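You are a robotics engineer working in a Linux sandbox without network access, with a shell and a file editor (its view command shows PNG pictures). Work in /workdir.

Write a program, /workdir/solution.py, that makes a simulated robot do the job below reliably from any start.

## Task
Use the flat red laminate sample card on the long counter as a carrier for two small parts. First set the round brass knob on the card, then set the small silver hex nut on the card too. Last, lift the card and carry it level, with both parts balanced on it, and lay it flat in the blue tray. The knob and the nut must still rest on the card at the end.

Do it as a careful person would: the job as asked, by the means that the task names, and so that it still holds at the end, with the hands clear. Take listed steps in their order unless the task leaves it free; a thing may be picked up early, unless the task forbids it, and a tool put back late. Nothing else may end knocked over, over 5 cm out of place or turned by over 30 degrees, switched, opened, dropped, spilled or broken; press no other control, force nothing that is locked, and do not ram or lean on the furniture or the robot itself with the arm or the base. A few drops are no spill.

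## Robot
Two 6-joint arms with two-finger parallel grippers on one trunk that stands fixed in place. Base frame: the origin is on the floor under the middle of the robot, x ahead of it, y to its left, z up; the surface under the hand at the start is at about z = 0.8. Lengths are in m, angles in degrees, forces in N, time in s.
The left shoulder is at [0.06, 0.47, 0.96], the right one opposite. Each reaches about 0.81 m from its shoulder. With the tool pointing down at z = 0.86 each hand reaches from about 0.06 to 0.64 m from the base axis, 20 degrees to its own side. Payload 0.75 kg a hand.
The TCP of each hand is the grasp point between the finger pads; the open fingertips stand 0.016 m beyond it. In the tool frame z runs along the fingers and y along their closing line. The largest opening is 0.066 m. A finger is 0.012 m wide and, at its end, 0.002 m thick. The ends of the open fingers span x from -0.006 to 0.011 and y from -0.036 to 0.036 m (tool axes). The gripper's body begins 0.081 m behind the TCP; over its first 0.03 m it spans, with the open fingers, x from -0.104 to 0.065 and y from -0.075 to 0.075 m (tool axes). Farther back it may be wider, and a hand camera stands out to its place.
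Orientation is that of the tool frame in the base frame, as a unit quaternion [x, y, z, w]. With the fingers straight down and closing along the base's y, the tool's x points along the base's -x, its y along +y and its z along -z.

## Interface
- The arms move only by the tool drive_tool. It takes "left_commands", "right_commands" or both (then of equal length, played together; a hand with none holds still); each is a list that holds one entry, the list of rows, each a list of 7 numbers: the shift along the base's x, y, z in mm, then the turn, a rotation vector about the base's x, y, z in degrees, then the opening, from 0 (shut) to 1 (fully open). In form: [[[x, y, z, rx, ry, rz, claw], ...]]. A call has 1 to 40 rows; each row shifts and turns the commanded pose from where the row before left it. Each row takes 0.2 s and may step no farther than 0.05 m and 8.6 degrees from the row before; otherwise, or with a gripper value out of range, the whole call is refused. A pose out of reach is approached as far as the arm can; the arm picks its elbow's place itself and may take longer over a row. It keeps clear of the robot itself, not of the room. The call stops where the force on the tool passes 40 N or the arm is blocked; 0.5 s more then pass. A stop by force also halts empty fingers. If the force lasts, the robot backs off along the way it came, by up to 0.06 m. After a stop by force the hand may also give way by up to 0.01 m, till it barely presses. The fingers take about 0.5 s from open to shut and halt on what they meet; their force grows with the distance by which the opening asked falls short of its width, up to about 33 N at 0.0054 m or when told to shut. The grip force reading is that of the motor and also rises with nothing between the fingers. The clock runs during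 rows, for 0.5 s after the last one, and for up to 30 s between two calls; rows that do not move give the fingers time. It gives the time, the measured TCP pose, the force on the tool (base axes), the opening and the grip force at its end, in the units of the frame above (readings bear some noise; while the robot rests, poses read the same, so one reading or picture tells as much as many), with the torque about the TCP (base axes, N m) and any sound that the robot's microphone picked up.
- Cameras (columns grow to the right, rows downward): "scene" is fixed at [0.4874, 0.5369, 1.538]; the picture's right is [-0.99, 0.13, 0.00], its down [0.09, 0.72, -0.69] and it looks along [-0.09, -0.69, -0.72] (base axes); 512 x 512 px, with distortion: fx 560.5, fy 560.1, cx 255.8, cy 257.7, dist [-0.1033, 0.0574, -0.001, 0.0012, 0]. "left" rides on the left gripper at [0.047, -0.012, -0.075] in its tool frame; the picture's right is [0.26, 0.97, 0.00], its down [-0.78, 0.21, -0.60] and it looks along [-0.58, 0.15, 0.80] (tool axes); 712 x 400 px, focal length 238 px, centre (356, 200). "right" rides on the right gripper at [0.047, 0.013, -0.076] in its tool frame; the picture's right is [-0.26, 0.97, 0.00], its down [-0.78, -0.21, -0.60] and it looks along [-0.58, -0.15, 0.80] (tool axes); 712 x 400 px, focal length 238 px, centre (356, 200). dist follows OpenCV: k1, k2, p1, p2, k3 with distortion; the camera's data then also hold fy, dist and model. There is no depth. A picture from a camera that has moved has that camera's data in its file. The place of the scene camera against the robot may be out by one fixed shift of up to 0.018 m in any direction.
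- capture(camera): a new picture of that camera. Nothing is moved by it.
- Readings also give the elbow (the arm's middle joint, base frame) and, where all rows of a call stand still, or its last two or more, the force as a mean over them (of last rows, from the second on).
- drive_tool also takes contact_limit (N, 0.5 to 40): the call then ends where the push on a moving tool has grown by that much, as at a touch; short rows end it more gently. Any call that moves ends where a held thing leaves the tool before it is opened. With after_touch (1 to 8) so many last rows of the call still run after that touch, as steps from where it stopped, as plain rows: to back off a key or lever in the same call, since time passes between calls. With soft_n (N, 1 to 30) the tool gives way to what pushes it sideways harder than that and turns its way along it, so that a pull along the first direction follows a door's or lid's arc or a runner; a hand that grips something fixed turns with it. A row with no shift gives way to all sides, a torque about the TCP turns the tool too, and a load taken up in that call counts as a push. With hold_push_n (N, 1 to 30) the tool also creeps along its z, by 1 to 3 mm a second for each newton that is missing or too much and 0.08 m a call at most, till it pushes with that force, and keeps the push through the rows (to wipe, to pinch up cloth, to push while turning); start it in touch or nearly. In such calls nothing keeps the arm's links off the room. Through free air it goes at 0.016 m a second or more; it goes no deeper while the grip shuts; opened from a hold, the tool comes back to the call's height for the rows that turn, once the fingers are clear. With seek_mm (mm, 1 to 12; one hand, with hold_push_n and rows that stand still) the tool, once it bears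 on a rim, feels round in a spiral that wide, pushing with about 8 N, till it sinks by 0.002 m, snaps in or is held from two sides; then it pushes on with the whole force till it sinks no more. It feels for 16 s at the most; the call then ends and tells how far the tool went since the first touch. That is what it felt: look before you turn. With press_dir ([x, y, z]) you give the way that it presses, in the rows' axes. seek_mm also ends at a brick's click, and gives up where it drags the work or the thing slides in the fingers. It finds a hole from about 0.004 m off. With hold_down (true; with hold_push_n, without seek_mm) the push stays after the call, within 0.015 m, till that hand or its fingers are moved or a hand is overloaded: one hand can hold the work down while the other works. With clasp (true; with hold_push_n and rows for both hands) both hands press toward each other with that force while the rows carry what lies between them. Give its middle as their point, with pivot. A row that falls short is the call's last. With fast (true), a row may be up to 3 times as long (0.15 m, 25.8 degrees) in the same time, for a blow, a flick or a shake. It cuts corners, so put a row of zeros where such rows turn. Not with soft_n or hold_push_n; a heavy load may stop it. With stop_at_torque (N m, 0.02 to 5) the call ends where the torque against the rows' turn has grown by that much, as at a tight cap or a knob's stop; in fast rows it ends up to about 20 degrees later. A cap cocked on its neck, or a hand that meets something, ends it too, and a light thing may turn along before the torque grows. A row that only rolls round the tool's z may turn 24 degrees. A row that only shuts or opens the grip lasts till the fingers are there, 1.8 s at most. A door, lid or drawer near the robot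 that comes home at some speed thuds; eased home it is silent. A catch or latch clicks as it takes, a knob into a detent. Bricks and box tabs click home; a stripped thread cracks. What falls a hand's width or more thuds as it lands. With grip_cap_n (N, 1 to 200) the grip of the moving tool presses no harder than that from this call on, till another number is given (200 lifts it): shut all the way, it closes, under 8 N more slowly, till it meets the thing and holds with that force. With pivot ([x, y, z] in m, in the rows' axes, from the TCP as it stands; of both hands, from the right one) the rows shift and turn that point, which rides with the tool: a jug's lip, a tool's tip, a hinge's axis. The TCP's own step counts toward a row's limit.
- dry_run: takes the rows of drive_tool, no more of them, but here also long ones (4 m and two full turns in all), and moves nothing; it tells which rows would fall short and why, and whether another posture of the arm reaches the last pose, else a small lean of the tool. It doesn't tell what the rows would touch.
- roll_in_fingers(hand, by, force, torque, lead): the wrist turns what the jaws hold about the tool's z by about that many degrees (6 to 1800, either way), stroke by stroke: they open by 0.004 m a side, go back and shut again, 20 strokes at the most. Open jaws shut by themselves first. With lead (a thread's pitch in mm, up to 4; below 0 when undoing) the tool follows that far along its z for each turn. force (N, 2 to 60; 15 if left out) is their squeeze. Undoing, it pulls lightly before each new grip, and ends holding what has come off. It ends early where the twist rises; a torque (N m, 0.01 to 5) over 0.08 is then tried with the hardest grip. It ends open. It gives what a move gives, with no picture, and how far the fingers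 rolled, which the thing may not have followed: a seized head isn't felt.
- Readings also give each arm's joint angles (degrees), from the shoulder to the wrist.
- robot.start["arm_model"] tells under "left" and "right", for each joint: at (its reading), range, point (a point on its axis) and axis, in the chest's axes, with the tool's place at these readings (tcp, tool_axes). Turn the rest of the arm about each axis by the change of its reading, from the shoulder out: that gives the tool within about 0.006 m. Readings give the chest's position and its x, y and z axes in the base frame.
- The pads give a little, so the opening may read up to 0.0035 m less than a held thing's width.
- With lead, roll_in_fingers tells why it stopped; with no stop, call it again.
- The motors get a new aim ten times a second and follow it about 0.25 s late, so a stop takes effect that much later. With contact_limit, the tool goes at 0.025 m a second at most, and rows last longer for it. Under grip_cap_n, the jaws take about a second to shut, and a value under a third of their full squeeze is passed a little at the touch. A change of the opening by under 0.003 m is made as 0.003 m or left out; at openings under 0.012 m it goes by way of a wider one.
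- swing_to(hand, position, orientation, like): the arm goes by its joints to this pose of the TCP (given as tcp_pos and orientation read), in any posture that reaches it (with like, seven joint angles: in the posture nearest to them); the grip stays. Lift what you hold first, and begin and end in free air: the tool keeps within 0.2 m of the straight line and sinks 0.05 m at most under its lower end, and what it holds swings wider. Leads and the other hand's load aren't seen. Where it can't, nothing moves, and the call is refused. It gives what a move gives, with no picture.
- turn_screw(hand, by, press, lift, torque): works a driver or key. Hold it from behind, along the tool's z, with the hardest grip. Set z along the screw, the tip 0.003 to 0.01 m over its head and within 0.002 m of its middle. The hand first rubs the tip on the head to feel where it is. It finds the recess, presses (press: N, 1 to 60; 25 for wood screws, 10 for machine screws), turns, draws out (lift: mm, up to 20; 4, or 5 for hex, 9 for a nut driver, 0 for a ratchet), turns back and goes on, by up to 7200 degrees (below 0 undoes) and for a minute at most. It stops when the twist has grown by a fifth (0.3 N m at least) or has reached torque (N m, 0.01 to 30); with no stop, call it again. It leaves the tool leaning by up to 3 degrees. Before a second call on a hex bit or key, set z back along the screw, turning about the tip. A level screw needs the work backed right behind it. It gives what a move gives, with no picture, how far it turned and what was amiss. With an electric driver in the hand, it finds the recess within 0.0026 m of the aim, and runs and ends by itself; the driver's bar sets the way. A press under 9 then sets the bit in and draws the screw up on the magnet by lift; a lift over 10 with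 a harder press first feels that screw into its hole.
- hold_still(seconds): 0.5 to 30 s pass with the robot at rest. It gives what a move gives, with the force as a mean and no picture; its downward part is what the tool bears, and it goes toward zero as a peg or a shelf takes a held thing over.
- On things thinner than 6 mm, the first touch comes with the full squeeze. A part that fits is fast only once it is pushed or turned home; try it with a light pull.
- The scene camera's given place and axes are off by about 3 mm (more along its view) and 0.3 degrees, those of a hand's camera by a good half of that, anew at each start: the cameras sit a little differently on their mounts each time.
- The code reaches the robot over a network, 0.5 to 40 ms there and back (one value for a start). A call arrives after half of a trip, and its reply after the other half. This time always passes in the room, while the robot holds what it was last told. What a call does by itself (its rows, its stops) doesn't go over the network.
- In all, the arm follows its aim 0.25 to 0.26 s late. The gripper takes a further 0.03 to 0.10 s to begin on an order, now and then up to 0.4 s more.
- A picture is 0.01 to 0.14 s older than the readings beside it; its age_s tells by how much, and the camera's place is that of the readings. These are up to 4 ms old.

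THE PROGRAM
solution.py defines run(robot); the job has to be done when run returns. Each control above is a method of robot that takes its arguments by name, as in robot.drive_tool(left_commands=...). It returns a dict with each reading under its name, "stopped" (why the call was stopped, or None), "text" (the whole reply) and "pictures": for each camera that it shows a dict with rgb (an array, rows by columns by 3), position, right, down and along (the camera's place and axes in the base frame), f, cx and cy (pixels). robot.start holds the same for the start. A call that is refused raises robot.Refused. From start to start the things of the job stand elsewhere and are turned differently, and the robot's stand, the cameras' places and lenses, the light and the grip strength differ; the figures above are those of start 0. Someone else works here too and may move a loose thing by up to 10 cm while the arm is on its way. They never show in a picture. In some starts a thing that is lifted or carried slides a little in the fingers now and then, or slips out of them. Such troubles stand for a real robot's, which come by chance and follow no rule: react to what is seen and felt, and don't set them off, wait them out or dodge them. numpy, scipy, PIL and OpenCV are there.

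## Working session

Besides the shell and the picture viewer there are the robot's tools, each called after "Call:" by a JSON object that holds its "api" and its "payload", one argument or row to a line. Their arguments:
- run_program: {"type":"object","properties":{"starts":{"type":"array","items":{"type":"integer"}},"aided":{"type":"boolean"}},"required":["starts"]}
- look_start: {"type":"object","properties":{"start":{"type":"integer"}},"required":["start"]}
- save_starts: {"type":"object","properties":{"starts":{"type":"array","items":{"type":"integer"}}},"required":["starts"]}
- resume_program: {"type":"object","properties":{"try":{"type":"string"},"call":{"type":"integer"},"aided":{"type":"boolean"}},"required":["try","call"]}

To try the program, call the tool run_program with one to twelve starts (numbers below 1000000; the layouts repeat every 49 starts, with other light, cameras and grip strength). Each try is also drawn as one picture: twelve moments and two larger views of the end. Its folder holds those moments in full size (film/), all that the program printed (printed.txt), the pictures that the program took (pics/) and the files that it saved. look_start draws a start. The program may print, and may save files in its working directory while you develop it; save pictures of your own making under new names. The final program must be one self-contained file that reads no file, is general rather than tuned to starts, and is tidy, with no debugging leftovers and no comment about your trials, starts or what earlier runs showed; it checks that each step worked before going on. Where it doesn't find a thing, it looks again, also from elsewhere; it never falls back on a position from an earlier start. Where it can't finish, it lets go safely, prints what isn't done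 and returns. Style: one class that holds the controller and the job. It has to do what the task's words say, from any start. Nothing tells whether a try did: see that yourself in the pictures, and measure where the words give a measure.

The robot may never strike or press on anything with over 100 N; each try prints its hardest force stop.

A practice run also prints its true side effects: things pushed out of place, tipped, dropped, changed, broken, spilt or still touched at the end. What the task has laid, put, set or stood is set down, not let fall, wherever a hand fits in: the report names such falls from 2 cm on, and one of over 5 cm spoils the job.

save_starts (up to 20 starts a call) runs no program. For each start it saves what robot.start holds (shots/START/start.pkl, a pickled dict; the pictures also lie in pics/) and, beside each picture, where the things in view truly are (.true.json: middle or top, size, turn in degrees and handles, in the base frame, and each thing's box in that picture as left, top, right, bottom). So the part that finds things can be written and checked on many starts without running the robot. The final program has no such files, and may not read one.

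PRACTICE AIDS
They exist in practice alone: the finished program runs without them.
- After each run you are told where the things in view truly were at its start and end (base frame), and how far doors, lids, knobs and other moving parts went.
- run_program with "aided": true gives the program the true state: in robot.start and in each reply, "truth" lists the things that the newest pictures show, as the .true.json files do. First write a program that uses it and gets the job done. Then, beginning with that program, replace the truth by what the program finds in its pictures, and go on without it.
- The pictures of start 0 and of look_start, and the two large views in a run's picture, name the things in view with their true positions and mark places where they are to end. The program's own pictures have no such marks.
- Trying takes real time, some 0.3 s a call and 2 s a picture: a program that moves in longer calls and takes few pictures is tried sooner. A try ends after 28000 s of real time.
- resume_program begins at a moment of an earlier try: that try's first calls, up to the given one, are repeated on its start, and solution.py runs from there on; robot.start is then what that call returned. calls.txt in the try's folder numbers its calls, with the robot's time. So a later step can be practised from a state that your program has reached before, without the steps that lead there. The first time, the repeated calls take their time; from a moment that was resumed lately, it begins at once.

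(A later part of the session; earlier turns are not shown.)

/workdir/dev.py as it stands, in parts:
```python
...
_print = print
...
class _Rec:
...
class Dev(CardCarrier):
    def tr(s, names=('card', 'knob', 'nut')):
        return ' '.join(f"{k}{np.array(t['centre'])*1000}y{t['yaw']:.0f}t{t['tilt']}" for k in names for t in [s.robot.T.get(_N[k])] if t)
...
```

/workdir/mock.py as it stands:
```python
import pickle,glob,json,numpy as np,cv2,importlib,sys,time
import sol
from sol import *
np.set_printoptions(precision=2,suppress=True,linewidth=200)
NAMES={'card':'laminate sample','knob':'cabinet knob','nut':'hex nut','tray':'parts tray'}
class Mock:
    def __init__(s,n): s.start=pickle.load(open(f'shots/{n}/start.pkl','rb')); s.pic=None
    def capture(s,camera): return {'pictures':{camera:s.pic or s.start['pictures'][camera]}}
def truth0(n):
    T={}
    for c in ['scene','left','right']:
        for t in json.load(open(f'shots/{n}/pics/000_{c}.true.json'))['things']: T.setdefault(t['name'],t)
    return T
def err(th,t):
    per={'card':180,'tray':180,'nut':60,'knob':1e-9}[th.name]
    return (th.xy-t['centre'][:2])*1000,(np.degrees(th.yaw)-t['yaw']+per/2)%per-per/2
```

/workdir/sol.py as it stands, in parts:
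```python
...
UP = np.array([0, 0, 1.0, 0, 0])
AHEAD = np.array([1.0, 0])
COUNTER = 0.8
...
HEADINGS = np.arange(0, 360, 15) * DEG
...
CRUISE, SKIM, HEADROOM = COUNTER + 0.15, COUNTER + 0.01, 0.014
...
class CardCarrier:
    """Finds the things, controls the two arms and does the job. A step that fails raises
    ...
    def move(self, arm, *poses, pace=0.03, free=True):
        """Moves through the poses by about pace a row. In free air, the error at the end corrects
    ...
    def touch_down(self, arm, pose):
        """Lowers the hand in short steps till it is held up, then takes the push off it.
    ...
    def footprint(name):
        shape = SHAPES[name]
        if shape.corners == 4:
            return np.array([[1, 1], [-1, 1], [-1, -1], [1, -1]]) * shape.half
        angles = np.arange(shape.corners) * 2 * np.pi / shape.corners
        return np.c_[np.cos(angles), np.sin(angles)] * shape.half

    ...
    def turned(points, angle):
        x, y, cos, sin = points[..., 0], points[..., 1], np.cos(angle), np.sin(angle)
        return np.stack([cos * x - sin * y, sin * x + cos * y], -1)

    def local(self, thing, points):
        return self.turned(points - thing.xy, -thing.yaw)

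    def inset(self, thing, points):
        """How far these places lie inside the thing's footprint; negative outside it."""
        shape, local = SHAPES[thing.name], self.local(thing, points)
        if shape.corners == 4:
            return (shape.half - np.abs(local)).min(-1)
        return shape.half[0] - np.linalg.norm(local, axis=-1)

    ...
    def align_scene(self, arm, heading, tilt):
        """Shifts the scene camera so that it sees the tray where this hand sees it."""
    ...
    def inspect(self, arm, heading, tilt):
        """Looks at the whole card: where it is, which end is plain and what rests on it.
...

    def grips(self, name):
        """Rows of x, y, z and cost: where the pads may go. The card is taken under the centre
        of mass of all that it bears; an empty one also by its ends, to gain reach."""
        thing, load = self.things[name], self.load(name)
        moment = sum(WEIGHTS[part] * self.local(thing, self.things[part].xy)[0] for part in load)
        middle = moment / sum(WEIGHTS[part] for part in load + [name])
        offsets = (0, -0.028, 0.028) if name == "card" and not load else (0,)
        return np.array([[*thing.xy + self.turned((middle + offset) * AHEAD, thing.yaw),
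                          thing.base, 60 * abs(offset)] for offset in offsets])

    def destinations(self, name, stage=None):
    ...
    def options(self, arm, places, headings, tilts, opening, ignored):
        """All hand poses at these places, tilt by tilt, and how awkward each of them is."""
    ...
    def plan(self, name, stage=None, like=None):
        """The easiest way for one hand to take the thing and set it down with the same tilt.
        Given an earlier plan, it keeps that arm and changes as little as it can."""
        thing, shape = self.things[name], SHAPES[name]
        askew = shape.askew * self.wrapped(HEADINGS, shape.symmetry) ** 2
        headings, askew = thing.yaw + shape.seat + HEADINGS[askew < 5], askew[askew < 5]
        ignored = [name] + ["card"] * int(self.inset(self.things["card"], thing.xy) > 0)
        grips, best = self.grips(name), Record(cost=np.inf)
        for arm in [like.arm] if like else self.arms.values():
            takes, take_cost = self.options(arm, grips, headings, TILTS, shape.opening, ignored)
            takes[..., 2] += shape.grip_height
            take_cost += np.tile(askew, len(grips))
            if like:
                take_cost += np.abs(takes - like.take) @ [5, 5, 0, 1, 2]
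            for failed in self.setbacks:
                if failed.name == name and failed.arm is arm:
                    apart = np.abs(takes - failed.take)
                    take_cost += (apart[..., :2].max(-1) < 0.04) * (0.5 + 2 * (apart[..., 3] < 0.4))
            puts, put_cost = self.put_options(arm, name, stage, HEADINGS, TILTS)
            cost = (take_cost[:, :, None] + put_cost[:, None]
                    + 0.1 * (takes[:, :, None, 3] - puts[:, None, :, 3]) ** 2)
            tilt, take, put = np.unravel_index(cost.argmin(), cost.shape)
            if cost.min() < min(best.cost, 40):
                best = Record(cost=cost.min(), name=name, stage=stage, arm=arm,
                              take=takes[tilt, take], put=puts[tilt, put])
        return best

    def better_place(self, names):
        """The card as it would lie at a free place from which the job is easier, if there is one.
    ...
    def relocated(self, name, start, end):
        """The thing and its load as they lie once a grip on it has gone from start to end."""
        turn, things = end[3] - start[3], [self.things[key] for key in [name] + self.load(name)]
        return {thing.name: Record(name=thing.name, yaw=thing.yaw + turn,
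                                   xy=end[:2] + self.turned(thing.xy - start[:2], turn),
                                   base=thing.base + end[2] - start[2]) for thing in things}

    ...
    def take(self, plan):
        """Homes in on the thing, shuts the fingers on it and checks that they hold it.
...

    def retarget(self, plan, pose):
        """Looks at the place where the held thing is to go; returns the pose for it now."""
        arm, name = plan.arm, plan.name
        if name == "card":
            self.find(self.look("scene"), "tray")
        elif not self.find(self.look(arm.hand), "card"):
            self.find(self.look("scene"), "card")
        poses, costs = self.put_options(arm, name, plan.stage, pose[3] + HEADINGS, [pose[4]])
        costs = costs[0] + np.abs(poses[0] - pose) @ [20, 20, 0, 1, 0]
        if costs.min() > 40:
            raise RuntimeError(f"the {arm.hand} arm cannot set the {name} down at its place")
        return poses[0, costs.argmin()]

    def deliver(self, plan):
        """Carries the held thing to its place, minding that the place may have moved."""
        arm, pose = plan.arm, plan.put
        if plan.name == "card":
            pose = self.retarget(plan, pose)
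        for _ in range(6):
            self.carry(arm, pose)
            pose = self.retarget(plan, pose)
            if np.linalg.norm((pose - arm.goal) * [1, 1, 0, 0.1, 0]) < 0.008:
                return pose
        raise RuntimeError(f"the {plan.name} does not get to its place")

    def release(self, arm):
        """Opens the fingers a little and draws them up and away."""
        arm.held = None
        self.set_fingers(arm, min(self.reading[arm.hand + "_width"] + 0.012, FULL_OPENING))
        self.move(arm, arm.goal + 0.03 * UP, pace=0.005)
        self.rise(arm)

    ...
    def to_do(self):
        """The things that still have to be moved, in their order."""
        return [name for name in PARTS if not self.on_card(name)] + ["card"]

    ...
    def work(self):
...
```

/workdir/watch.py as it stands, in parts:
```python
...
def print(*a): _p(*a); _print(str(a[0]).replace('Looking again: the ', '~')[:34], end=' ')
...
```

```bash
cd /workdir && python - <<'E'
s=open('sol.py').read()
def rep(old,new):
    global s
    assert s.count(old)==1,old
    s=s.replace(old,new)
rep('''    def grips(self, name):
        """Rows of x, y, z and cost: where the pads may go. The card is taken under the centre
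        of mass of all that it bears; an empty one also by its ends, to gain reach."""
''','''    def grips(self, name, stage):
        """Rows of x, y, z and cost: where the pads may go. The card is taken under the centre of
        mass of all that it bears; to shift it to a staging place, an end of it will also do."""
''')
rep('''        offsets = (0, -0.028, 0.028) if name == "card" and not load else (0,)
        return np.array([[*thing.xy + self.turned((middle + offset) * AHEAD, thing.yaw),
                          thing.base, 60 * abs(offset)] for offset in offsets])
''','''        offsets = (middle, -0.028, 0.028) if stage else (middle,)
        return np.array([[*thing.xy + self.turned(offset * AHEAD, thing.yaw), thing.base,
                          60 * abs(offset - middle)] for offset in offsets])
''')
rep('self.grips(name), Record(cost=np.inf)','self.grips(name, stage), Record(cost=np.inf)')
rep('''                    take_cost += (apart[..., :2].max(-1) < 0.04) * (0.5 + 2 * (apart[..., 3] < 0.4))
''','''                    again = apart[..., :2].max(-1) < 0.015
                    take_cost += again * (0.5 + 2 * (apart[..., 3] < 0.4))
''')
rep('''    def retarget(self, plan, pose):
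''','''    def draw_clear(self, arm):
        """Slides the held card out from beside the tray, so that it need not go over the rim."""
        card, tray = self.things["card"], self.things["tray"]
        gap = -self.inset(tray, card.xy)
        if 0 < gap < 0.07:
            ways = self.turned((0.09 - gap) * AHEAD, HEADINGS)
            way = ways[self.inset(tray, card.xy + ways).argmin()]
            self.move(arm, arm.goal + np.r_[way, SKIM - arm.goal[2], 0, 0], pace=0.005)

    def retarget(self, plan, pose):
''')
rep('''        if plan.name == "card":
            pose = self.retarget(plan, pose)
''','''        if plan.name == "card":
            pose = self.retarget(plan, pose)
        if plan.stage:
            self.draw_clear(arm)
''')
open('sol.py','w').write(s)
E
cat t7.py; cat > near.py <<'E'
from mock import *
import sys
rng=np.random.default_rng(1)
res=[]
for n in range(0,49,2):
    T=truth0(n); c=CardCarrier(Mock(n))
    tray=Record(name='tray',xy=np.array(T['parts tray']['centre'][:2]),yaw=np.radians(T['parts tray']['yaw']),base=COUNTER)
    start=np.array(T['laminate sample']['centre'][:2]); yaw=np.radians(T['laminate sample']['yaw'])+rng.uniform(-.5,.5)
    gap=rng.uniform(0.001,0.015)
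    for s in np.linspace(0,1,400):
        xy=start+s*(tray.xy-start)
        f=c.footprint('card'); f=np.vstack([f+(np.roll(f,1,0)-f)*k for k in np.linspace(0,1,8)])
        if c.inset(tray,xy+c.turned(f,yaw)).max()>-gap: break
    sg=rng.choice([-1,1])
    c.things=dict(tray=tray,card=Record(name='card',xy=xy,yaw=yaw,base=COUNTER),
      knob=Record(name='knob',xy=xy+c.turned(-.018*sg*AHEAD,yaw),yaw=0,base=COUNTER+.006),
      nut=Record(name='nut',xy=xy+c.turned(.026*sg*AHEAD,yaw),yaw=0,base=COUNTER+.006))
    p=c.plan('card'); st=c.better_place(['card'])
    q=st and c.plan('card',st)
    print(n,'gap%.0f'%(gap*1000),'direct %.1f'%p.cost, '' if not st else 'stage %.1f %s off %.0f tilt %.0f to %s'%(q.cost,q.arm.hand,1000*sg*c.local(c.things['card'],q.take[:2])[0],np.degrees(q.take[4]),st.xy-xy))
E
timeout 550 python near.py
```

```text
from mock import *
def setup(n):
    m=Mock(n); J=CardCarrier(m); T=truth0(n)
    if 'hex nut' not in T: T['hex nut']=dict(centre=[.5,-.05,0],yaw=0)
    for k,nm in NAMES.items(): J.things[k]=Record(name=k,xy=np.array(T[nm]['centre'][:2]),yaw=np.radians(T[nm]['yaw']+(30 if k=='nut' else 0)),base=.8)
    if 'disc sander' in T: J.things['sander']=Record(name='sander',xy=np.array(T['disc sander']['centre'][:2])+[.049,-.078],yaw=0,base=.8)
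    for a in J.arms.values(): a.parked=True
    return J
def show(p): return 'none' if p.cost==np.inf else f'{p.arm.hand[0]} {p.cost:.1f} t{np.degrees(p.take[4]):.0f} h{np.degrees(p.take[3]):.0f}>{np.degrees(p.put[3]):.0f}'
if __name__=='__main__':
  for n in range(49):
    J=setup(n); t0=time.time()
    o=' | '.join(show(J.plan(k)) for k in('knob','nut','card'))
    st=J.better_place(J.to_do())
    if st:
        o+=f'  STAGE {st.xy} {np.degrees(st.yaw):.0f} '+show(J.plan('card',st))
        J.things['card']=st
        o+=' :: '+' | '.join(show(J.plan(k)) for k in('knob','nut','card'))
    print(n,o,'%.0fs'%(time.time()-t0))
0 gap14 direct 3.7 
2 gap5 direct 0.4 
4 gap13 direct 4.5 
6 gap1 direct 0.2 
8 gap9 direct inf stage 11.9 right off -28 tilt 20 to [-0.04  0.08]
10 gap5 direct 3.8 
12 gap3 direct 9.8 stage 2.5 right off 28 tilt 5 to [-0.03  0.06]
14 gap5 direct 0.1 
16 gap5 direct 0.2 
18 gap14 direct inf stage 4.9 right off 28 tilt 20 to [-0.15  0.01]
20 gap9 direct 10.7 stage 2.3 right off 28 tilt 0 to [-0.06  0.11]
22 gap15 direct 0.2 
24 gap3 direct 0.5 
26 gap10 direct 11.7 stage 6.2 right off 28 tilt 0 to [0.   0.04]
28 gap2 direct 0.4 
30 gap2 direct inf stage 16.2 right off 28 tilt 45 to [-0.01  0.05]
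32 gap13 direct 0.4 
34 gap13 direct 0.6 
36 gap8 direct 0.6 
38 gap12 direct 6.6 stage 3.2 right off 28 tilt 15 to [-0.07  0.02]
40 gap12 direct inf stage 2.8 right off 28 tilt 15 to [-0.1   0.03]
42 gap4 direct 3.5 
44 gap13 direct 8.4 stage 2.6 right off 28 tilt 5 to [-0.05  0.03]
46 gap8 direct 2.5 
48 gap1 direct inf 
```

```bash
cd /workdir && cat > inj2.py <<'E'

class Inject(Dev):
    """Leaves the loaded card hard by the tray once, to practise getting it out of there."""
    k = 0
    def advance(s):
        if s.k or s.to_do() != ['card']: return super().advance()
        s.k = 1
        first = s.plan('card'); s.align_scene(first.arm, *first.put[3:]); s.inspect(first.arm, *first.take[3:])
        card, tray = s.things['card'], s.things['tray']; keep = dict(s.things); best = None
        f = s.footprint('card'); f = np.vstack([f + (np.roll(f, 1, 0) - f) * k for k in np.linspace(0, 1, 8)])
        here = Record(name='card', xy=card.xy, yaw=card.yaw, base=COUNTER)
        for end in (1, 2):
            s.grips = lambda name, stage, end=end: CardCarrier.grips(s, name, True)[end:end + 1]
            plan = s.plan('card', here); del s.grips
            if plan.cost > 8: continue
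            for turn in np.radians([-45, -30, -15, 0, 15, 30, 45]):
                for u in np.linspace(0, 1, 200):
                    pose = plan.take + np.r_[u * (tray.xy - card.xy), 0, turn, 0]
                    new = s.relocated('card', plan.take, pose)
                    if s.inset(tray, new['card'].xy + s.turned(f, new['card'].yaw)).max() > -0.005: break
                s.things = {**keep, **new}
                ok = s.options(plan.arm, [np.r_[pose[:3], 0]], [pose[3]], [pose[4]], 0.066, ['card', 'knob', 'nut'])[1].min() < 5
                score = min(s.plan('card').cost, 30) if ok else -1
                s.things = keep
                if ok and (best is None or score > best[0]): best = score, end, plan, pose - plan.take
        if not best: _print('no injection'); return False
        score, end, plan, change = best
        s.grips = lambda name, stage: CardCarrier.grips(s, name, True)[end:end + 1]
        try: plan = s.take(plan)
        finally: del s.grips
        s.move(plan.arm, plan.arm.goal + 0.008 * UP, pace=0.004)
        s.move(plan.arm, plan.take + change + 0.01 * UP, pace=0.01)
        _print(f'[inj {score:.1f} {s.tr()}]')
        s.touch_down(plan.arm, plan.take + change); s.release(plan.arm)
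        raise RuntimeError('injected')
def run(robot):
    r = _Rec(robot)
    try: Inject(r).work()
    except Exception: _print(traceback.format_exc())
    pickle.dump((r.start, r.log), open('log.pkl', 'wb'))
    open('trace.txt', 'w').write('\n'.join(_T) + '\n')
E
cat sol.py dev.py inj2.py > solution.py && python -c "import solution"
```

```text
(no output)
```

Call:
{"api": "run_program", "payload": {
  "starts": [8,10,12,18,20,26,38,44],
  "aided": true
}}

```text
start 8: the program ran to its end; ended at 220 s after 164 calls; force stops 0; side effects: none; picture: runs/027_start8/film.png
truly, at the start (base frame, m): cabinet knob middle [0.456, 0.087, 0.813], turned 51.0 degrees; laminate sample middle [0.361, -0.022, 0.803], turned 26.0 degrees; hex nut middle [0.562, -0.069, 0.803], turned -157.0 degrees; parts tray middle [0.479, -0.254, 0.82], turned -130.0 degrees; disc sander switch middle [0.376, 0.38, 0.871], slid to -0.0 (shut 0.0, open 0.012); disc sander middle [0.373, 0.386, 0.856], turned -58.0 degrees; masonry bit middle [0.67, 0.049, 0.805], turned -82.0 degrees
truly, at the end (base frame, m): cabinet knob middle [0.49, -0.266, 0.823], turned -2.0 degrees; laminate sample middle [0.476, -0.259, 0.807], turned -16.0 degrees; hex nut middle [0.449, -0.251, 0.813], turned 168.0 degrees; parts tray middle [0.484, -0.256, 0.82], turned -131.0 degrees; disc sander switch middle [0.376, 0.38, 0.871], slid to -0.0 (shut 0.0, open 0.012); disc sander middle [0.373, 0.386, 0.856], turned -58.0 degrees
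truly, parts that move: disc sander switch slides from 0 (shut) to 12 (open) mm: -0 at the start, -0 to -0 on the way, -0 at the end
T knob ; T nut ; [inj 6.9 card[ 417. -132.  814.]y25t0 knob[ 432. -129.  830.]y39t0 nut[ 391. -143.  820.]y-151t0]
Looking again: injected.
T card ; Done: the card lies in the tray with the knob and the nut on it.

start 10: the program ran to its end; ended at 263 s after 200 calls; force stops 0; side effects: none; picture: runs/027_start10/film.png
truly, at the start (base frame, m): cabinet knob middle [0.347, 0.023, 0.813], turned 54.0 degrees; laminate sample middle [0.334, -0.079, 0.803], turned 28.0 degrees; hex nut middle [0.546, 0.003, 0.803], turned -76.0 degrees; parts tray middle [0.514, -0.244, 0.82], turned 74.0 degrees; masonry bit middle [0.67, 0.099, 0.805], turned -82.0 degrees; disc sander middle [0.373, 0.436, 0.856], turned -58.0 degrees
truly, at the end (base frame, m): cabinet knob middle [0.521, -0.237, 0.823], turned 70.0 degrees; laminate sample middle [0.507, -0.25, 0.807], turned 45.0 degrees; hex nut middle [0.49, -0.27, 0.813], turned -73.0 degrees; parts tray middle [0.515, -0.244, 0.82], turned 74.0 degrees; disc sander switch middle [0.376, 0.43, 0.871], slid to -0.0 (shut 0.0, open 0.012); disc sander middle [0.373, 0.436, 0.856], turned -58.0 degrees
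truly, parts that move: disc sander switch slides from 0 (shut) to 12 (open) mm: -0 at the start, -0 to -0 on the way, -0 at the end
T knob ; T nut ; [inj 4.4 card[ 408. -149.  809.]y41t1 knob[ 423. -135.  825.]y66t1 nut[ 390. -166.  816.]y-78t1]
Looking again: injected.
T card ; T card (stage); T card ; Done: the card lies in the tray with the knob and the nut on it.

start 12: the program ran to its end; ended at 208 s after 140 calls; force stops 0; side effects: none; picture: runs/027_start12/film.png
truly, at the start (base frame, m): cabinet knob middle [0.57, 0.058, 0.813], turned 101.0 degrees; laminate sample middle [0.37, 0.033, 0.803], turned -156.0 degrees; hex nut middle [0.635, -0.058, 0.803], turned 21.0 degrees; parts tray middle [0.464, -0.229, 0.82], turned -12.0 degrees; disc sander switch middle [0.426, 0.38, 0.871], slid to -0.0 (shut 0.0, open 0.012); disc sander middle [0.423, 0.386, 0.856], turned -58.0 degrees
truly, at the end (base frame, m): cabinet knob middle [0.46, -0.239, 0.823], turned 123.0 degrees; laminate sample middle [0.471, -0.225, 0.807], turned -135.0 degrees; hex nut middle [0.487, -0.21, 0.813], turned 51.0 degrees; parts tray middle [0.466, -0.228, 0.82], turned -12.0 degrees; disc sander switch middle [0.426, 0.38, 0.871], slid to -0.0 (shut 0.0, open 0.012); disc sander middle [0.423, 0.386, 0.856], turned -58.0 degrees
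truly, parts that move: disc sander switch slides from 0 (shut) to 12 (open) mm: -0 at the start, -0 to -0 on the way, -0 at the end
T knob ; T nut ; no injection
T card ; Done: the card lies in the tray with the knob and the nut on it.

start 18: the program ran to its end; ended at 301 s after 224 calls; force stops 0; side effects: none; picture: runs/027_start18/film.png
truly, at the start (base frame, m): cabinet knob middle [0.337, 0.091, 0.813], turned -20.0 degrees; laminate sample middle [0.489, 0.068, 0.803], turned 180.0 degrees; hex nut middle [0.515, -0.033, 0.803], turned -62.0 degrees; parts tray middle [0.583, -0.243, 0.82], turned 99.0 degrees; disc sander middle [0.373, 0.386, 0.856], turned -58.0 degrees; masonry bit middle [0.67, 0.049, 0.805], turned -82.0 degrees
truly, at the end (base frame, m): cabinet knob middle [0.579, -0.25, 0.823], turned 14.0 degrees; laminate sample middle [0.594, -0.243, 0.807], turned -149.0 degrees; hex nut middle [0.617, -0.23, 0.813], turned -87.0 degrees; parts tray middle [0.583, -0.243, 0.82], turned 99.0 degrees; disc sander switch middle [0.376, 0.38, 0.871], slid to -0.0 (shut 0.0, open 0.012); disc sander middle [0.373, 0.386, 0.856], turned -58.0 degrees
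truly, parts that move: disc sander switch slides from 0 (shut) to 12 (open) mm: -0 at the start, -0 to -0 on the way, -0 at the end
T card (stage); T knob ; T nut ; [inj 7.1 card[ 461. -107.  812.]y-151t0 knob[ 444. -114.  828.]y11t0 nut[483. -95. 818.]y-89t0]
Looking again: injected.
T card (stage); T card ; Done: the card lies in the tray with the knob and the nut on it.

start 20: the program ran to its end; ended at 223 s after 165 calls; force stops 0; side effects: none; picture: runs/027_start20/film.png
truly, at the start (base frame, m): cabinet knob middle [0.446, 0.076, 0.813], turned -30.0 degrees; laminate sample middle [0.352, 0.033, 0.803], turned 67.0 degrees; hex nut middle [0.526, -0.11, 0.803], turned 74.0 degrees; parts tray middle [0.494, -0.314, 0.82], turned -130.0 degrees; disc sander switch middle [0.376, 0.38, 0.871], slid to -0.0 (shut 0.0, open 0.012); disc sander middle [0.373, 0.386, 0.856], turned -58.0 degrees; masonry bit middle [0.67, 0.049, 0.805], turned -82.0 degrees
truly, at the end (base frame, m): cabinet knob middle [0.506, -0.327, 0.823], turned -109.0 degrees; laminate sample middle [0.493, -0.325, 0.807], turned -12.0 degrees; hex nut middle [0.469, -0.322, 0.813], turned -14.0 degrees; parts tray middle [0.499, -0.318, 0.82], turned -132.0 degrees; disc sander switch middle [0.376, 0.38, 0.871], slid to -0.0 (shut 0.0, open 0.012); disc sander middle [0.373, 0.386, 0.856], turned -58.0 degrees
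truly, parts that move: disc sander switch slides from 0 (shut) to 12 (open) mm: -0 at the start, -0 to -0 on the way, -0 at the end
T knob ; T nut ; [inj 3.5 card[ 443. -185.  811.]y20t1 knob[ 455. -179.  827.]y-77t1 nut[ 421. -195.  818.]y18t1]
Looking again: injected.
T card ; Done: the card lies in the tray with the knob and the nut on it.

start 26: the program ran to its end; ended at 315 s after 240 calls; force stops 0; side effects: none; picture: runs/027_start26/film.png
truly, at the start (base frame, m): cabinet knob middle [0.444, 0.091, 0.813], turned 154.0 degrees; laminate sample middle [0.375, -0.009, 0.803], turned 3.0 degrees; hex nut middle [0.63, -0.067, 0.803], turned -71.0 degrees; parts tray middle [0.388, -0.199, 0.82], turned 3.0 degrees; disc sander switch middle [0.376, 0.38, 0.871], slid to -0.0 (shut 0.0, open 0.012); disc sander middle [0.373, 0.386, 0.856], turned -58.0 degrees; masonry bit middle [0.67, 0.049, 0.805], turned -82.0 degrees
truly, at the end (base frame, m): cabinet knob middle [0.404, -0.195, 0.823], turned 172.0 degrees; laminate sample middle [0.383, -0.196, 0.807], turned 16.0 degrees; hex nut middle [0.362, -0.208, 0.813], turned -154.0 degrees; parts tray middle [0.389, -0.198, 0.82], turned 3.0 degrees; disc sander switch middle [0.376, 0.38, 0.871], slid to -0.0 (shut 0.0, open 0.012); disc sander middle [0.373, 0.386, 0.856], turned -58.0 degrees
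truly, parts that move: disc sander switch slides from 0 (shut) to 12 (open) mm: -0 at the start, -0 to -0 on the way, -0 at the end
T knob ; T nut ;    STOP 123 stopped in row 6 (right hand): the held thing left the tool; the commanded pose is now the
Looking again: the card slipped out of the fingers.
T card ;    STOP 156 stopped in row 4 (right hand): the held thing left the tool; the commanded pose is now the
Looking again: the card slipped out of the fingers.
T card ;    STOP 189 stopped in row 4 (right hand): the held thing left the tool; the commanded pose is now the
Looking again: the card slipped out of the fingers.
T card ; Done: the card lies in the tray with the knob and the nut on it.

start 38: the program ran to its end; ended at 315 s after 239 calls; force stops 0; side effects: none; picture: runs/027_start38/film.png
truly, at the start (base frame, m): cabinet knob middle [0.579, 0.121, 0.813], turned 131.0 degrees; laminate sample middle [0.508, 0.023, 0.803], turned 75.0 degrees; hex nut middle [0.609, -0.07, 0.803], turned 10.0 degrees; parts tray middle [0.537, -0.285, 0.82], turned 29.0 degrees; chalk line reel middle [0.373, 0.695, 0.813], turned -80.0 degrees; disc sander switch middle [0.426, 0.43, 0.871], slid to -0.0 (shut 0.0, open 0.012); disc sander middle [0.423, 0.436, 0.856], turned -58.0 degrees
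truly, at the end (base frame, m): cabinet knob middle [0.534, -0.277, 0.823], turned 164.0 degrees; laminate sample middle [0.536, -0.294, 0.807], turned 90.0 degrees; hex nut middle [0.536, -0.317, 0.813], turned 30.0 degrees; parts tray middle [0.537, -0.285, 0.82], turned 29.0 degrees; disc sander switch middle [0.426, 0.43, 0.871], slid to -0.0 (shut 0.0, open 0.012); disc sander middle [0.423, 0.436, 0.856], turned -58.0 degrees
truly, parts that move: disc sander switch slides from 0 (shut) to 12 (open) mm: -0 at the start, -0 to -0 on the way, -0 at the end
T knob ; T nut ; [inj 3.5 card[ 543. -136.  809.]y119t1 knob[ 532. -122.  824.]y-166t1 nut[ 554. -158.  816.]y59t1]
Looking again: injected.
T card ; Done: the card lies in the tray with the knob and the nut on it.

start 44: the program ran to its end; ended at 226 s after 168 calls; force stops 0; side effects: none; picture: runs/027_start44/film.png
truly, at the start (base frame, m): cabinet knob middle [0.357, 0.039, 0.813], turned 81.0 degrees; laminate sample middle [0.44, 0.005, 0.803], turned 71.0 degrees; hex nut middle [0.529, 0.009, 0.803], turned 34.0 degrees; parts tray middle [0.42, -0.242, 0.82], turned -156.0 degrees; disc sander switch middle [0.426, 0.38, 0.871], slid to -0.0 (shut 0.0, open 0.012); disc sander middle [0.423, 0.386, 0.856], turned -58.0 degrees; masonry bit middle [0.72, 0.049, 0.805], turned -82.0 degrees
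truly, at the end (base frame, m): cabinet knob middle [0.421, -0.23, 0.823], turned 101.0 degrees; laminate sample middle [0.42, -0.251, 0.807], turned 89.0 degrees; hex nut middle [0.42, -0.276, 0.813], turned 64.0 degrees; parts tray middle [0.422, -0.24, 0.82], turned -156.0 degrees; disc sander switch middle [0.426, 0.38, 0.871], slid to -0.0 (shut 0.0, open 0.012); disc sander middle [0.423, 0.386, 0.856], turned -58.0 degrees
truly, parts that move: disc sander switch slides from 0 (shut) to 12 (open) mm: -0 at the start, -0 to -0 on the way, -0 at the end
T knob ; T nut ; Looking again: the card is not where it was.
T card ; Done: the card lies in the tray with the knob and the nut on it.
```

```bash
cd /workdir && grep -A42 "TRANSFER card namespace" runs/027_start10/trace.txt | sed -n '/GRIP/,$p' | cut -c1-170 | head -14; cp sol.py sol_v9.py; cp sol.py solution.py; awk 'length>100' solution.py; diff sol_v8.py sol_v9.py; wc -l solution.py; python -c "import solution"
```

```text
  GRIP w54.4 f12.5 card[ 410. -146.  803.]y40t0 knob[ 426. -134.  819.]y65t0 nut[ 392. -164.  810.]y-78t0
  149 search s tray [ 499.4 -235. ] s1.45 err[-14.6   9. ]
  149 see s tray ok=True [ 498.1 -236.1] y74 b0.800 s1.45 err[-15.9   7.9] 
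  150 t200 r go [ 329.9 -143.8  810. ][40.2 15. ] e[ 0.7 -0.  -2.2][ 0.  -0.4] F[10.1 11.7 -7.4] w54.4 card[ 359. -133.  811.]y40t0
  151 t202 r go [380. -60. 810.][60. 15.] e[ 0.6 -1.4 -0.1][-0.1 -0.3] F[-11.7 -14.5   1.6] w54.4 card[403. -46. 813.]y60t0
  152 search s tray [ 499.1 -235.1] s1.35 err[-14.9   8.9]
  152 see s tray ok=True [ 497.7 -236. ] y74 b0.800 s1.35 err[-16.3   8. ] 
  153 t203 r go [380. -60. 816.][60. 15.] e[-0.4 -0.3 -2. ][-0.2 -0.3] F[  0.4  -1.1 -10.2] w54.4 card[403. -45. 817.]y60t1
  154 t205 r go [380. -60. 809.][60. 15.] e[-1.   0.4  0.3][0.4 0. ] F[0.3 1.6 5.4] w54.4 card[401. -44. 812.]y60t1
  155 t206 r tc [380. -60. 806.][60. 15.] e[0.2 0.8 0. ][0.1 0.2] F[-4.  -3.6  4.4] w54.4 card[403. -44. 809.]y60t1
  156 t206 r tc [380. -60. 803.][60. 15.] e[0.6 0.3 0.2][0.2 0.2] F[2.3 3.4 5.9] w54.4 card[403. -44. 806.]y60t1
  157 t207 r tc [380. -60. 800.][60. 15.] e[-0.1 -0.2  0.3][ 0. -0.] F[-4.9 -4.3  5.7] w54.4 card[403. -45. 803.]y60t0
  158 t208 r tc [380. -60. 797.][60. 15.] e[1.3 1.3 3.5][0.  0.4] F[-2.5 -2.3  7. ] w54.4 card[404. -43. 804.]y60t1
  159 t209 r tc [380. -60. 794.][60. 15.] e[1.6 1.6 6.4][0.1 0.7] F[-1.9 -5.5 13. ] w54.4 card[404. -43. 803.]y60t1
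740,742c740,742
<     def grips(self, name):
<         """Rows of x, y, z and cost: where the pads may go. The card is taken under the centre
<         of mass of all that it bears; an empty one also by its ends, to gain reach."""
---
>     def grips(self, name, stage):
>         """Rows of x, y, z and cost: where the pads may go. The card is taken under the centre of
>         mass of all that it bears; to shift it to a staging place, an end of it will also do."""
746,748c746,748
<         offsets = (0, -0.028, 0.028) if name == "card" and not load else (0,)
<         return np.array([[*thing.xy + self.turned((middle + offset) * AHEAD, thing.yaw),
<                           thing.base, 60 * abs(offset)] for offset in offsets])
---
>         offsets = (middle, -0.028, 0.028) if stage else (middle,)
>         return np.array([[*thing.xy + self.turned(offset * AHEAD, thing.yaw), thing.base,
>                           60 * abs(offset - middle)] for offset in offsets])
824c824
<         grips, best = self.grips(name), Record(cost=np.inf)
---
>         grips, best = self.grips(name, stage), Record(cost=np.inf)
834c834,835
<                     take_cost += (apart[..., :2].max(-1) < 0.04) * (0.5 + 2 * (apart[..., 3] < 0.4))
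---
>                     again = apart[..., :2].max(-1) < 0.015
>                     take_cost += again * (0.5 + 2 * (apart[..., 3] < 0.4))
947a949,957
>     def draw_clear(self, arm):
>         """Slides the held card out from beside the tray, so that it need not go over the rim."""
>         card, tray = self.things["card"], self.things["tray"]
>         gap = -self.inset(tray, card.xy)
>         if 0 < gap < 0.07:
>             ways = self.turned((0.09 - gap) * AHEAD, HEADINGS)
>             way = ways[self.inset(tray, card.xy + ways).argmin()]
>             self.move(arm, arm.goal + np.r_[way, SKIM - arm.goal[2], 0, 0], pace=0.005)
> 
965a976,977
>         if plan.stage:
>             self.draw_clear(arm)
1090 solution.py
```

Call:
{"api": "run_program", "payload": {
  "starts": [212,213,214,215,216,217,218,219,220,221,222,223]
}}

```text
start 212: the program ran to its end; ended at 168 s after 126 calls; force stops 0; side effects: none; picture: runs/028_start212/film.png
truly, at the start (base frame, m): cabinet knob middle [0.442, 0.037, 0.813], turned 160.0 degrees; laminate sample middle [0.313, -0.071, 0.803], turned -92.0 degrees; hex nut middle [0.518, -0.058, 0.803], turned 168.0 degrees; parts tray middle [0.427, -0.284, 0.82], turned 150.0 degrees; disc sander switch middle [0.376, 0.33, 0.871], slid to -0.0 (shut 0.0, open 0.012); disc sander middle [0.373, 0.336, 0.856], turned -58.0 degrees; masonry bit middle [0.67, -0.001, 0.805], turned -82.0 degrees
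truly, at the end (base frame, m): cabinet knob middle [0.421, -0.293, 0.823], turned 126.0 degrees; laminate sample middle [0.43, -0.277, 0.807], turned -122.0 degrees; hex nut middle [0.445, -0.255, 0.813], turned 165.0 degrees; parts tray middle [0.425, -0.282, 0.82], turned 150.0 degrees; disc sander switch middle [0.376, 0.33, 0.871], slid to -0.0 (shut 0.0, open 0.012); disc sander middle [0.373, 0.336, 0.856], turned -58.0 degrees
truly, parts that move: disc sander switch slides from 0 (shut) to 12 (open) mm: -0 at the start, -0 to -0 on the way, -0 at the end
Done: the card lies in the tray with the knob and the nut on it.

start 213: the program ran to its end; ended at 538 s after 371 calls; force stops 0; side effects: none; picture: runs/028_start213/film.png
truly, at the start (base frame, m): cabinet knob middle [0.501, 0.091, 0.813], turned 71.0 degrees; laminate sample middle [0.441, -0.079, 0.803], turned -101.0 degrees; hex nut middle [0.631, 0.052, 0.803], turned 78.0 degrees; parts tray middle [0.428, -0.361, 0.82], turned -101.0 degrees; chalk line reel middle [0.323, 0.645, 0.813], turned -80.0 degrees; disc sander middle [0.373, 0.386, 0.856], turned -58.0 degrees
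truly, at the end (base frame, m): cabinet knob middle [0.423, -0.37, 0.823], turned 6.0 degrees; laminate sample middle [0.434, -0.36, 0.807], turned -137.0 degrees; hex nut middle [0.451, -0.344, 0.813], turned 11.0 degrees; parts tray middle [0.429, -0.36, 0.82], turned -101.0 degrees; disc sander switch middle [0.376, 0.38, 0.871], slid to -0.0 (shut 0.0, open 0.012); disc sander middle [0.373, 0.386, 0.856], turned -58.0 degrees
truly, parts that move: disc sander switch slides from 0 (shut) to 12 (open) mm: -0 at the start, -0 to -0 on the way, -0 at the end
Looking again: the fingers do not get around the knob.
Looking again: the fingers do not get around the knob.
Looking again: the fingers do not get around the knob.
Looking again: the fingers do not get around the knob.
Done: the card lies in the tray with the knob and the nut on it.

start 214: the program ran to its end; ended at 207 s after 153 calls; force stops 0; side effects: none; picture: runs/028_start214/film.png
truly, at the start (base frame, m): cabinet knob middle [0.337, 0.091, 0.813], turned -20.0 degrees; laminate sample middle [0.489, 0.068, 0.803], turned 180.0 degrees; hex nut middle [0.515, -0.033, 0.803], turned -62.0 degrees; parts tray middle [0.583, -0.243, 0.82], turned 99.0 degrees; disc sander switch middle [0.376, 0.38, 0.871], slid to -0.0 (shut 0.0, open 0.012); disc sander middle [0.373, 0.386, 0.856], turned -58.0 degrees; masonry bit middle [0.67, 0.049, 0.805], turned -82.0 degrees
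truly, at the end (base frame, m): cabinet knob middle [0.576, -0.244, 0.823], turned 12.0 degrees; laminate sample middle [0.591, -0.244, 0.807], turned -178.0 degrees; hex nut middle [0.62, -0.242, 0.813], turned 19.0 degrees; parts tray middle [0.584, -0.243, 0.82], turned 99.0 degrees; disc sander switch middle [0.376, 0.38, 0.871], slid to -0.0 (shut 0.0, open 0.012); disc sander middle [0.373, 0.386, 0.856], turned -58.0 degrees
truly, parts that move: disc sander switch slides from 0 (shut) to 12 (open) mm: -0 at the start, -0 to -0 on the way, -0 at the end
Done: the card lies in the tray with the knob and the nut on it.

start 215: the program ran to its end; ended at 294 s after 212 calls; force stops 0; side effects: none; picture: runs/028_start215/film.png
truly, at the start (base frame, m): cabinet knob middle [0.438, 0.123, 0.813], turned 36.0 degrees; laminate sample middle [0.306, -0.147, 0.803], turned 154.0 degrees; hex nut middle [0.505, -0.075, 0.803], turned -37.0 degrees; parts tray middle [0.397, -0.376, 0.82], turned -125.0 degrees; disc sander switch middle [0.376, 0.33, 0.871], slid to -0.0 (shut 0.0, open 0.012); disc sander middle [0.373, 0.336, 0.856], turned -58.0 degrees; masonry bit middle [0.67, -0.001, 0.805], turned -82.0 degrees
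truly, at the end (base frame, m): cabinet knob middle [0.392, -0.372, 0.823], turned 12.0 degrees; laminate sample middle [0.406, -0.371, 0.807], turned 179.0 degrees; hex nut middle [0.435, -0.378, 0.813], turned -59.0 degrees; parts tray middle [0.4, -0.372, 0.82], turned -125.0 degrees; disc sander switch middle [0.376, 0.33, 0.871], slid to -0.0 (shut 0.0, open 0.012); disc sander middle [0.373, 0.336, 0.856], turned -58.0 degrees
truly, parts that move: disc sander switch slides from 0 (shut) to 12 (open) mm: -0 at the start, -0 to -0 on the way, -0 at the end
Looking again: the knob is not where it was.
Looking again: the card slipped out of the fingers.
Looking again: the card slipped out of the fingers.
Done: the card lies in the tray with the knob and the nut on it.

start 216: the program ran to its end; ended at 266 s after 198 calls; force stops 0; side effects: none; picture: runs/028_start216/film.png
truly, at the start (base frame, m): cabinet knob middle [0.446, 0.076, 0.813], turned -30.0 degrees; laminate sample middle [0.352, 0.033, 0.803], turned 67.0 degrees; hex nut middle [0.526, -0.11, 0.803], turned 74.0 degrees; parts tray middle [0.494, -0.314, 0.82], turned -130.0 degrees; disc sander switch middle [0.376, 0.38, 0.871], slid to -0.0 (shut 0.0, open 0.012); disc sander middle [0.373, 0.386, 0.856], turned -58.0 degrees; masonry bit middle [0.67, 0.049, 0.805], turned -82.0 degrees
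truly, at the end (base frame, m): cabinet knob middle [0.506, -0.31, 0.823], turned -35.0 degrees; laminate sample middle [0.493, -0.318, 0.807], turned 48.0 degrees; hex nut middle [0.471, -0.339, 0.813], turned 44.0 degrees; parts tray middle [0.495, -0.314, 0.82], turned -130.0 degrees; disc sander switch middle [0.376, 0.38, 0.871], slid to -0.0 (shut 0.0, open 0.012); disc sander middle [0.373, 0.386, 0.856], turned -58.0 degrees
truly, parts that move: disc sander switch slides from 0 (shut) to 12 (open) mm: -0 at the start, -0 to -0 on the way, -0 at the end
Looking again: the card slipped out of the fingers.
Looking again: the card slipped out of the fingers.
Done: the card lies in the tray with the knob and the nut on it.

start 217: the program ran to its end; ended at 166 s after 124 calls; force stops 0; side effects: none; picture: runs/028_start217/film.png
truly, at the start (base frame, m): cabinet knob middle [0.454, 0.153, 0.813], turned -180.0 degrees; laminate sample middle [0.381, 0.032, 0.803], turned -53.0 degrees; hex nut middle [0.573, -0.053, 0.803], turned -172.0 degrees; parts tray middle [0.473, -0.193, 0.82], turned 169.0 degrees; disc sander switch middle [0.376, 0.43, 0.871], slid to -0.0 (shut 0.0, open 0.012); disc sander middle [0.373, 0.436, 0.856], turned -58.0 degrees; masonry bit middle [0.67, 0.099, 0.805], turned -82.0 degrees
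truly, at the end (base frame, m): cabinet knob middle [0.478, -0.2, 0.823], turned 127.0 degrees; laminate sample middle [0.481, -0.177, 0.807], turned -105.0 degrees; hex nut middle [0.489, -0.153, 0.813], turned 157.0 degrees; parts tray middle [0.474, -0.192, 0.82], turned 169.0 degrees; disc sander switch middle [0.376, 0.43, 0.871], slid to -0.0 (shut 0.0, open 0.012); disc sander middle [0.373, 0.436, 0.856], turned -58.0 degrees
truly, parts that move: disc sander switch slides from 0 (shut) to 12 (open) mm: -0 at the start, -0 to -0 on the way, -0 at the end
Done: the card lies in the tray with the knob and the nut on it.

start 218: the program ran to its end; ended at 168 s after 128 calls; force stops 0; side effects: none; picture: runs/028_start218/film.png
truly, at the start (base frame, m): cabinet knob middle [0.357, 0.134, 0.813], turned 66.0 degrees; laminate sample middle [0.362, -0.025, 0.803], turned 86.0 degrees; hex nut middle [0.568, 0.015, 0.803], turned 35.0 degrees; parts tray middle [0.426, -0.322, 0.82], turned 113.0 degrees; disc sander switch middle [0.376, 0.38, 0.871], slid to -0.0 (shut 0.0, open 0.012); disc sander middle [0.373, 0.386, 0.856], turned -58.0 degrees; masonry bit middle [0.67, 0.049, 0.805], turned -82.0 degrees
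truly, at the end (base frame, m): cabinet knob middle [0.432, -0.317, 0.823], turned 5.0 degrees; laminate sample middle [0.418, -0.329, 0.807], turned 43.0 degrees; hex nut middle [0.402, -0.348, 0.813], turned -73.0 degrees; parts tray middle [0.426, -0.321, 0.82], turned 113.0 degrees; disc sander switch middle [0.376, 0.38, 0.871], slid to -0.0 (shut 0.0, open 0.012); disc sander middle [0.373, 0.386, 0.856], turned -58.0 degrees
truly, parts that move: disc sander switch slides from 0 (shut) to 12 (open) mm: -0 at the start, -0 to -0 on the way, -0 at the end
Done: the card lies in the tray with the knob and the nut on it.

start 219: the program ran to its end; ended at 223 s after 167 calls; force stops 0; side effects: none; picture: runs/028_start219/film.png
truly, at the start (base frame, m): cabinet knob middle [0.478, 0.254, 0.813], turned -7.0 degrees; laminate sample middle [0.466, 0.117, 0.803], turned -109.0 degrees; hex nut middle [0.661, 0.119, 0.803], turned 126.0 degrees; parts tray middle [0.431, -0.161, 0.82], turned -146.0 degrees; disc sander switch middle [0.426, 0.53, 0.871], slid to -0.0 (shut 0.0, open 0.012); disc sander middle [0.423, 0.536, 0.856], turned -58.0 degrees; masonry bit middle [0.72, 0.199, 0.805], turned -82.0 degrees
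truly, at the end (base frame, m): cabinet knob middle [0.434, -0.168, 0.823], turned -49.0 degrees; laminate sample middle [0.441, -0.153, 0.807], turned -119.0 degrees; hex nut middle [0.455, -0.131, 0.813], turned 62.0 degrees; parts tray middle [0.432, -0.16, 0.82], turned -146.0 degrees
truly, parts that move: disc sander switch slides from 0 (shut) to 12 (open) mm: -0 at the start, -0 to -0 on the way, -0 at the end
Done: the card lies in the tray with the knob and the nut on it.

start 220: the program ran to its end; ended at 209 s after 154 calls; force stops 0; side effects: none; picture: runs/028_start220/film.png
truly, at the start (base frame, m): cabinet knob middle [0.428, 0.078, 0.813], turned 87.0 degrees; laminate sample middle [0.497, -0.111, 0.803], turned -78.0 degrees; hex nut middle [0.447, -0.031, 0.803], turned 30.0 degrees; parts tray middle [0.511, -0.365, 0.82], turned 177.0 degrees; disc sander switch middle [0.426, 0.33, 0.871], slid to -0.0 (shut 0.0, open 0.012); disc sander middle [0.423, 0.336, 0.856], turned -58.0 degrees; masonry bit middle [0.72, -0.001, 0.805], turned -82.0 degrees
truly, at the end (base frame, m): cabinet knob middle [0.508, -0.377, 0.823], turned 39.0 degrees; laminate sample middle [0.524, -0.365, 0.807], turned -135.0 degrees; hex nut middle [0.541, -0.346, 0.813], turned 33.0 degrees; parts tray middle [0.512, -0.365, 0.82], turned 177.0 degrees; disc sander switch middle [0.426, 0.33, 0.871], slid to -0.0 (shut 0.0, open 0.012); disc sander middle [0.423, 0.336, 0.856], turned -58.0 degrees
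truly, parts that move: disc sander switch slides from 0 (shut) to 12 (open) mm: -0 at the start, -0 to -0 on the way, -0 at the end
Looking again: the card slipped out of the fingers.
Done: the card lies in the tray with the knob and the nut on it.

start 221: the program ran to its end; ended at 176 s after 124 calls; force stops 0; side effects: none; picture: runs/028_start221/film.png
truly, at the start (base frame, m): cabinet knob middle [0.484, 0.323, 0.813], turned -139.0 degrees; laminate sample middle [0.486, 0.079, 0.803], turned -99.0 degrees; hex nut middle [0.619, 0.128, 0.803], turned -4.0 degrees; parts tray middle [0.431, -0.164, 0.82], turned -137.0 degrees; disc sander switch middle [0.426, 0.53, 0.871], slid to -0.0 (shut 0.0, open 0.012); disc sander middle [0.423, 0.536, 0.856], turned -58.0 degrees; masonry bit middle [0.72, 0.199, 0.805], turned -82.0 degrees
truly, at the end (base frame, m): cabinet knob middle [0.44, -0.17, 0.823], turned -158.0 degrees; laminate sample middle [0.43, -0.155, 0.807], turned -61.0 degrees; hex nut middle [0.418, -0.132, 0.813], turned 22.0 degrees; parts tray middle [0.432, -0.163, 0.82], turned -137.0 degrees
truly, parts that move: disc sander switch slides from 0 (shut) to 12 (open) mm: -0 at the start, -0 to -0 on the way, -0 at the end
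Done: the card lies in the tray with the knob and the nut on it.

start 222: the program ran to its end; ended at 234 s after 179 calls; force stops 0; side effects: none; picture: runs/028_start222/film.png
truly, at the start (base frame, m): cabinet knob middle [0.444, 0.091, 0.813], turned 154.0 degrees; laminate sample middle [0.375, -0.009, 0.803], turned 3.0 degrees; hex nut middle [0.63, -0.067, 0.803], turned -71.0 degrees; parts tray middle [0.388, -0.199, 0.82], turned 3.0 degrees; disc sander switch middle [0.376, 0.38, 0.871], slid to -0.0 (shut 0.0, open 0.012); disc sander middle [0.373, 0.386, 0.856], turned -58.0 degrees; masonry bit middle [0.67, 0.049, 0.805], turned -82.0 degrees
truly, at the end (base frame, m): cabinet knob middle [0.401, -0.195, 0.823], turned -143.0 degrees; laminate sample middle [0.388, -0.208, 0.807], turned 62.0 degrees; hex nut middle [0.377, -0.23, 0.813], turned -19.0 degrees; parts tray middle [0.389, -0.198, 0.82], turned 3.0 degrees; disc sander switch middle [0.376, 0.38, 0.871], slid to -0.0 (shut 0.0, open 0.012); disc sander middle [0.373, 0.386, 0.856], turned -58.0 degrees
truly, parts that move: disc sander switch slides from 0 (shut) to 12 (open) mm: -0 at the start, -0 to -0 on the way, -0 at the end
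Looking again: the nut is not where it was.
Done: the card lies in the tray with the knob and the nut on it.

start 223: the program ran to its end; ended at 168 s after 123 calls; force stops 0; side effects: none; picture: runs/028_start223/film.png
truly, at the start (base frame, m): cabinet knob middle [0.508, 0.089, 0.813], turned 21.0 degrees; laminate sample middle [0.348, -0.006, 0.803], turned 161.0 degrees; hex nut middle [0.566, -0.004, 0.803], turned -4.0 degrees; parts tray middle [0.492, -0.233, 0.82], turned 72.0 degrees; disc sander switch middle [0.426, 0.43, 0.871], slid to -0.0 (shut 0.0, open 0.012); disc sander middle [0.423, 0.436, 0.856], turned -58.0 degrees; masonry bit middle [0.72, 0.099, 0.805], turned -82.0 degrees
truly, at the end (base frame, m): cabinet knob middle [0.478, -0.235, 0.823], turned 42.0 degrees; laminate sample middle [0.493, -0.231, 0.807], turned -167.0 degrees; hex nut middle [0.519, -0.226, 0.813], turned 78.0 degrees; parts tray middle [0.492, -0.233, 0.82], turned 72.0 degrees; disc sander switch middle [0.426, 0.43, 0.871], slid to -0.0 (shut 0.0, open 0.012); disc sander middle [0.423, 0.436, 0.856], turned -58.0 degrees
truly, parts that move: disc sander switch slides from 0 (shut) to 12 (open) mm: -0 at the start, -0 to -0 on the way, -0 at the end
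Done: the card lies in the tray with the knob and the nut on it.
```

```bash
cd /workdir && cat sol.py dev.py > solution.py
```

```text
(no output)
```

Call:
{"api": "run_program", "payload": {
  "starts": [213],
  "aided": true
}}

```text
start 213: the program ran to its end; ended at 189 s after 132 calls; force stops 0; side effects: none; picture: runs/029_start213/film.png
truly, at the start (base frame, m): cabinet knob middle [0.501, 0.091, 0.813], turned 71.0 degrees; laminate sample middle [0.441, -0.079, 0.803], turned -101.0 degrees; hex nut middle [0.631, 0.052, 0.803], turned 78.0 degrees; parts tray middle [0.428, -0.361, 0.82], turned -101.0 degrees; chalk line reel middle [0.323, 0.645, 0.813], turned -80.0 degrees; disc sander middle [0.373, 0.386, 0.856], turned -58.0 degrees
truly, at the end (base frame, m): cabinet knob middle [0.418, -0.374, 0.823], turned 2.0 degrees; laminate sample middle [0.429, -0.361, 0.807], turned -137.0 degrees; hex nut middle [0.446, -0.342, 0.813], turned 55.0 degrees; parts tray middle [0.428, -0.361, 0.82], turned -101.0 degrees; disc sander switch middle [0.376, 0.38, 0.871], slid to -0.0 (shut 0.0, open 0.012); disc sander middle [0.373, 0.386, 0.856], turned -58.0 degrees
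truly, parts that move: disc sander switch slides from 0 (shut) to 12 (open) mm: -0 at the start, -0 to -0 on the way, -0 at the end
T knob ; T nut ; T card ; Done: the card lies in the tray with the knob and the nut on it.
```

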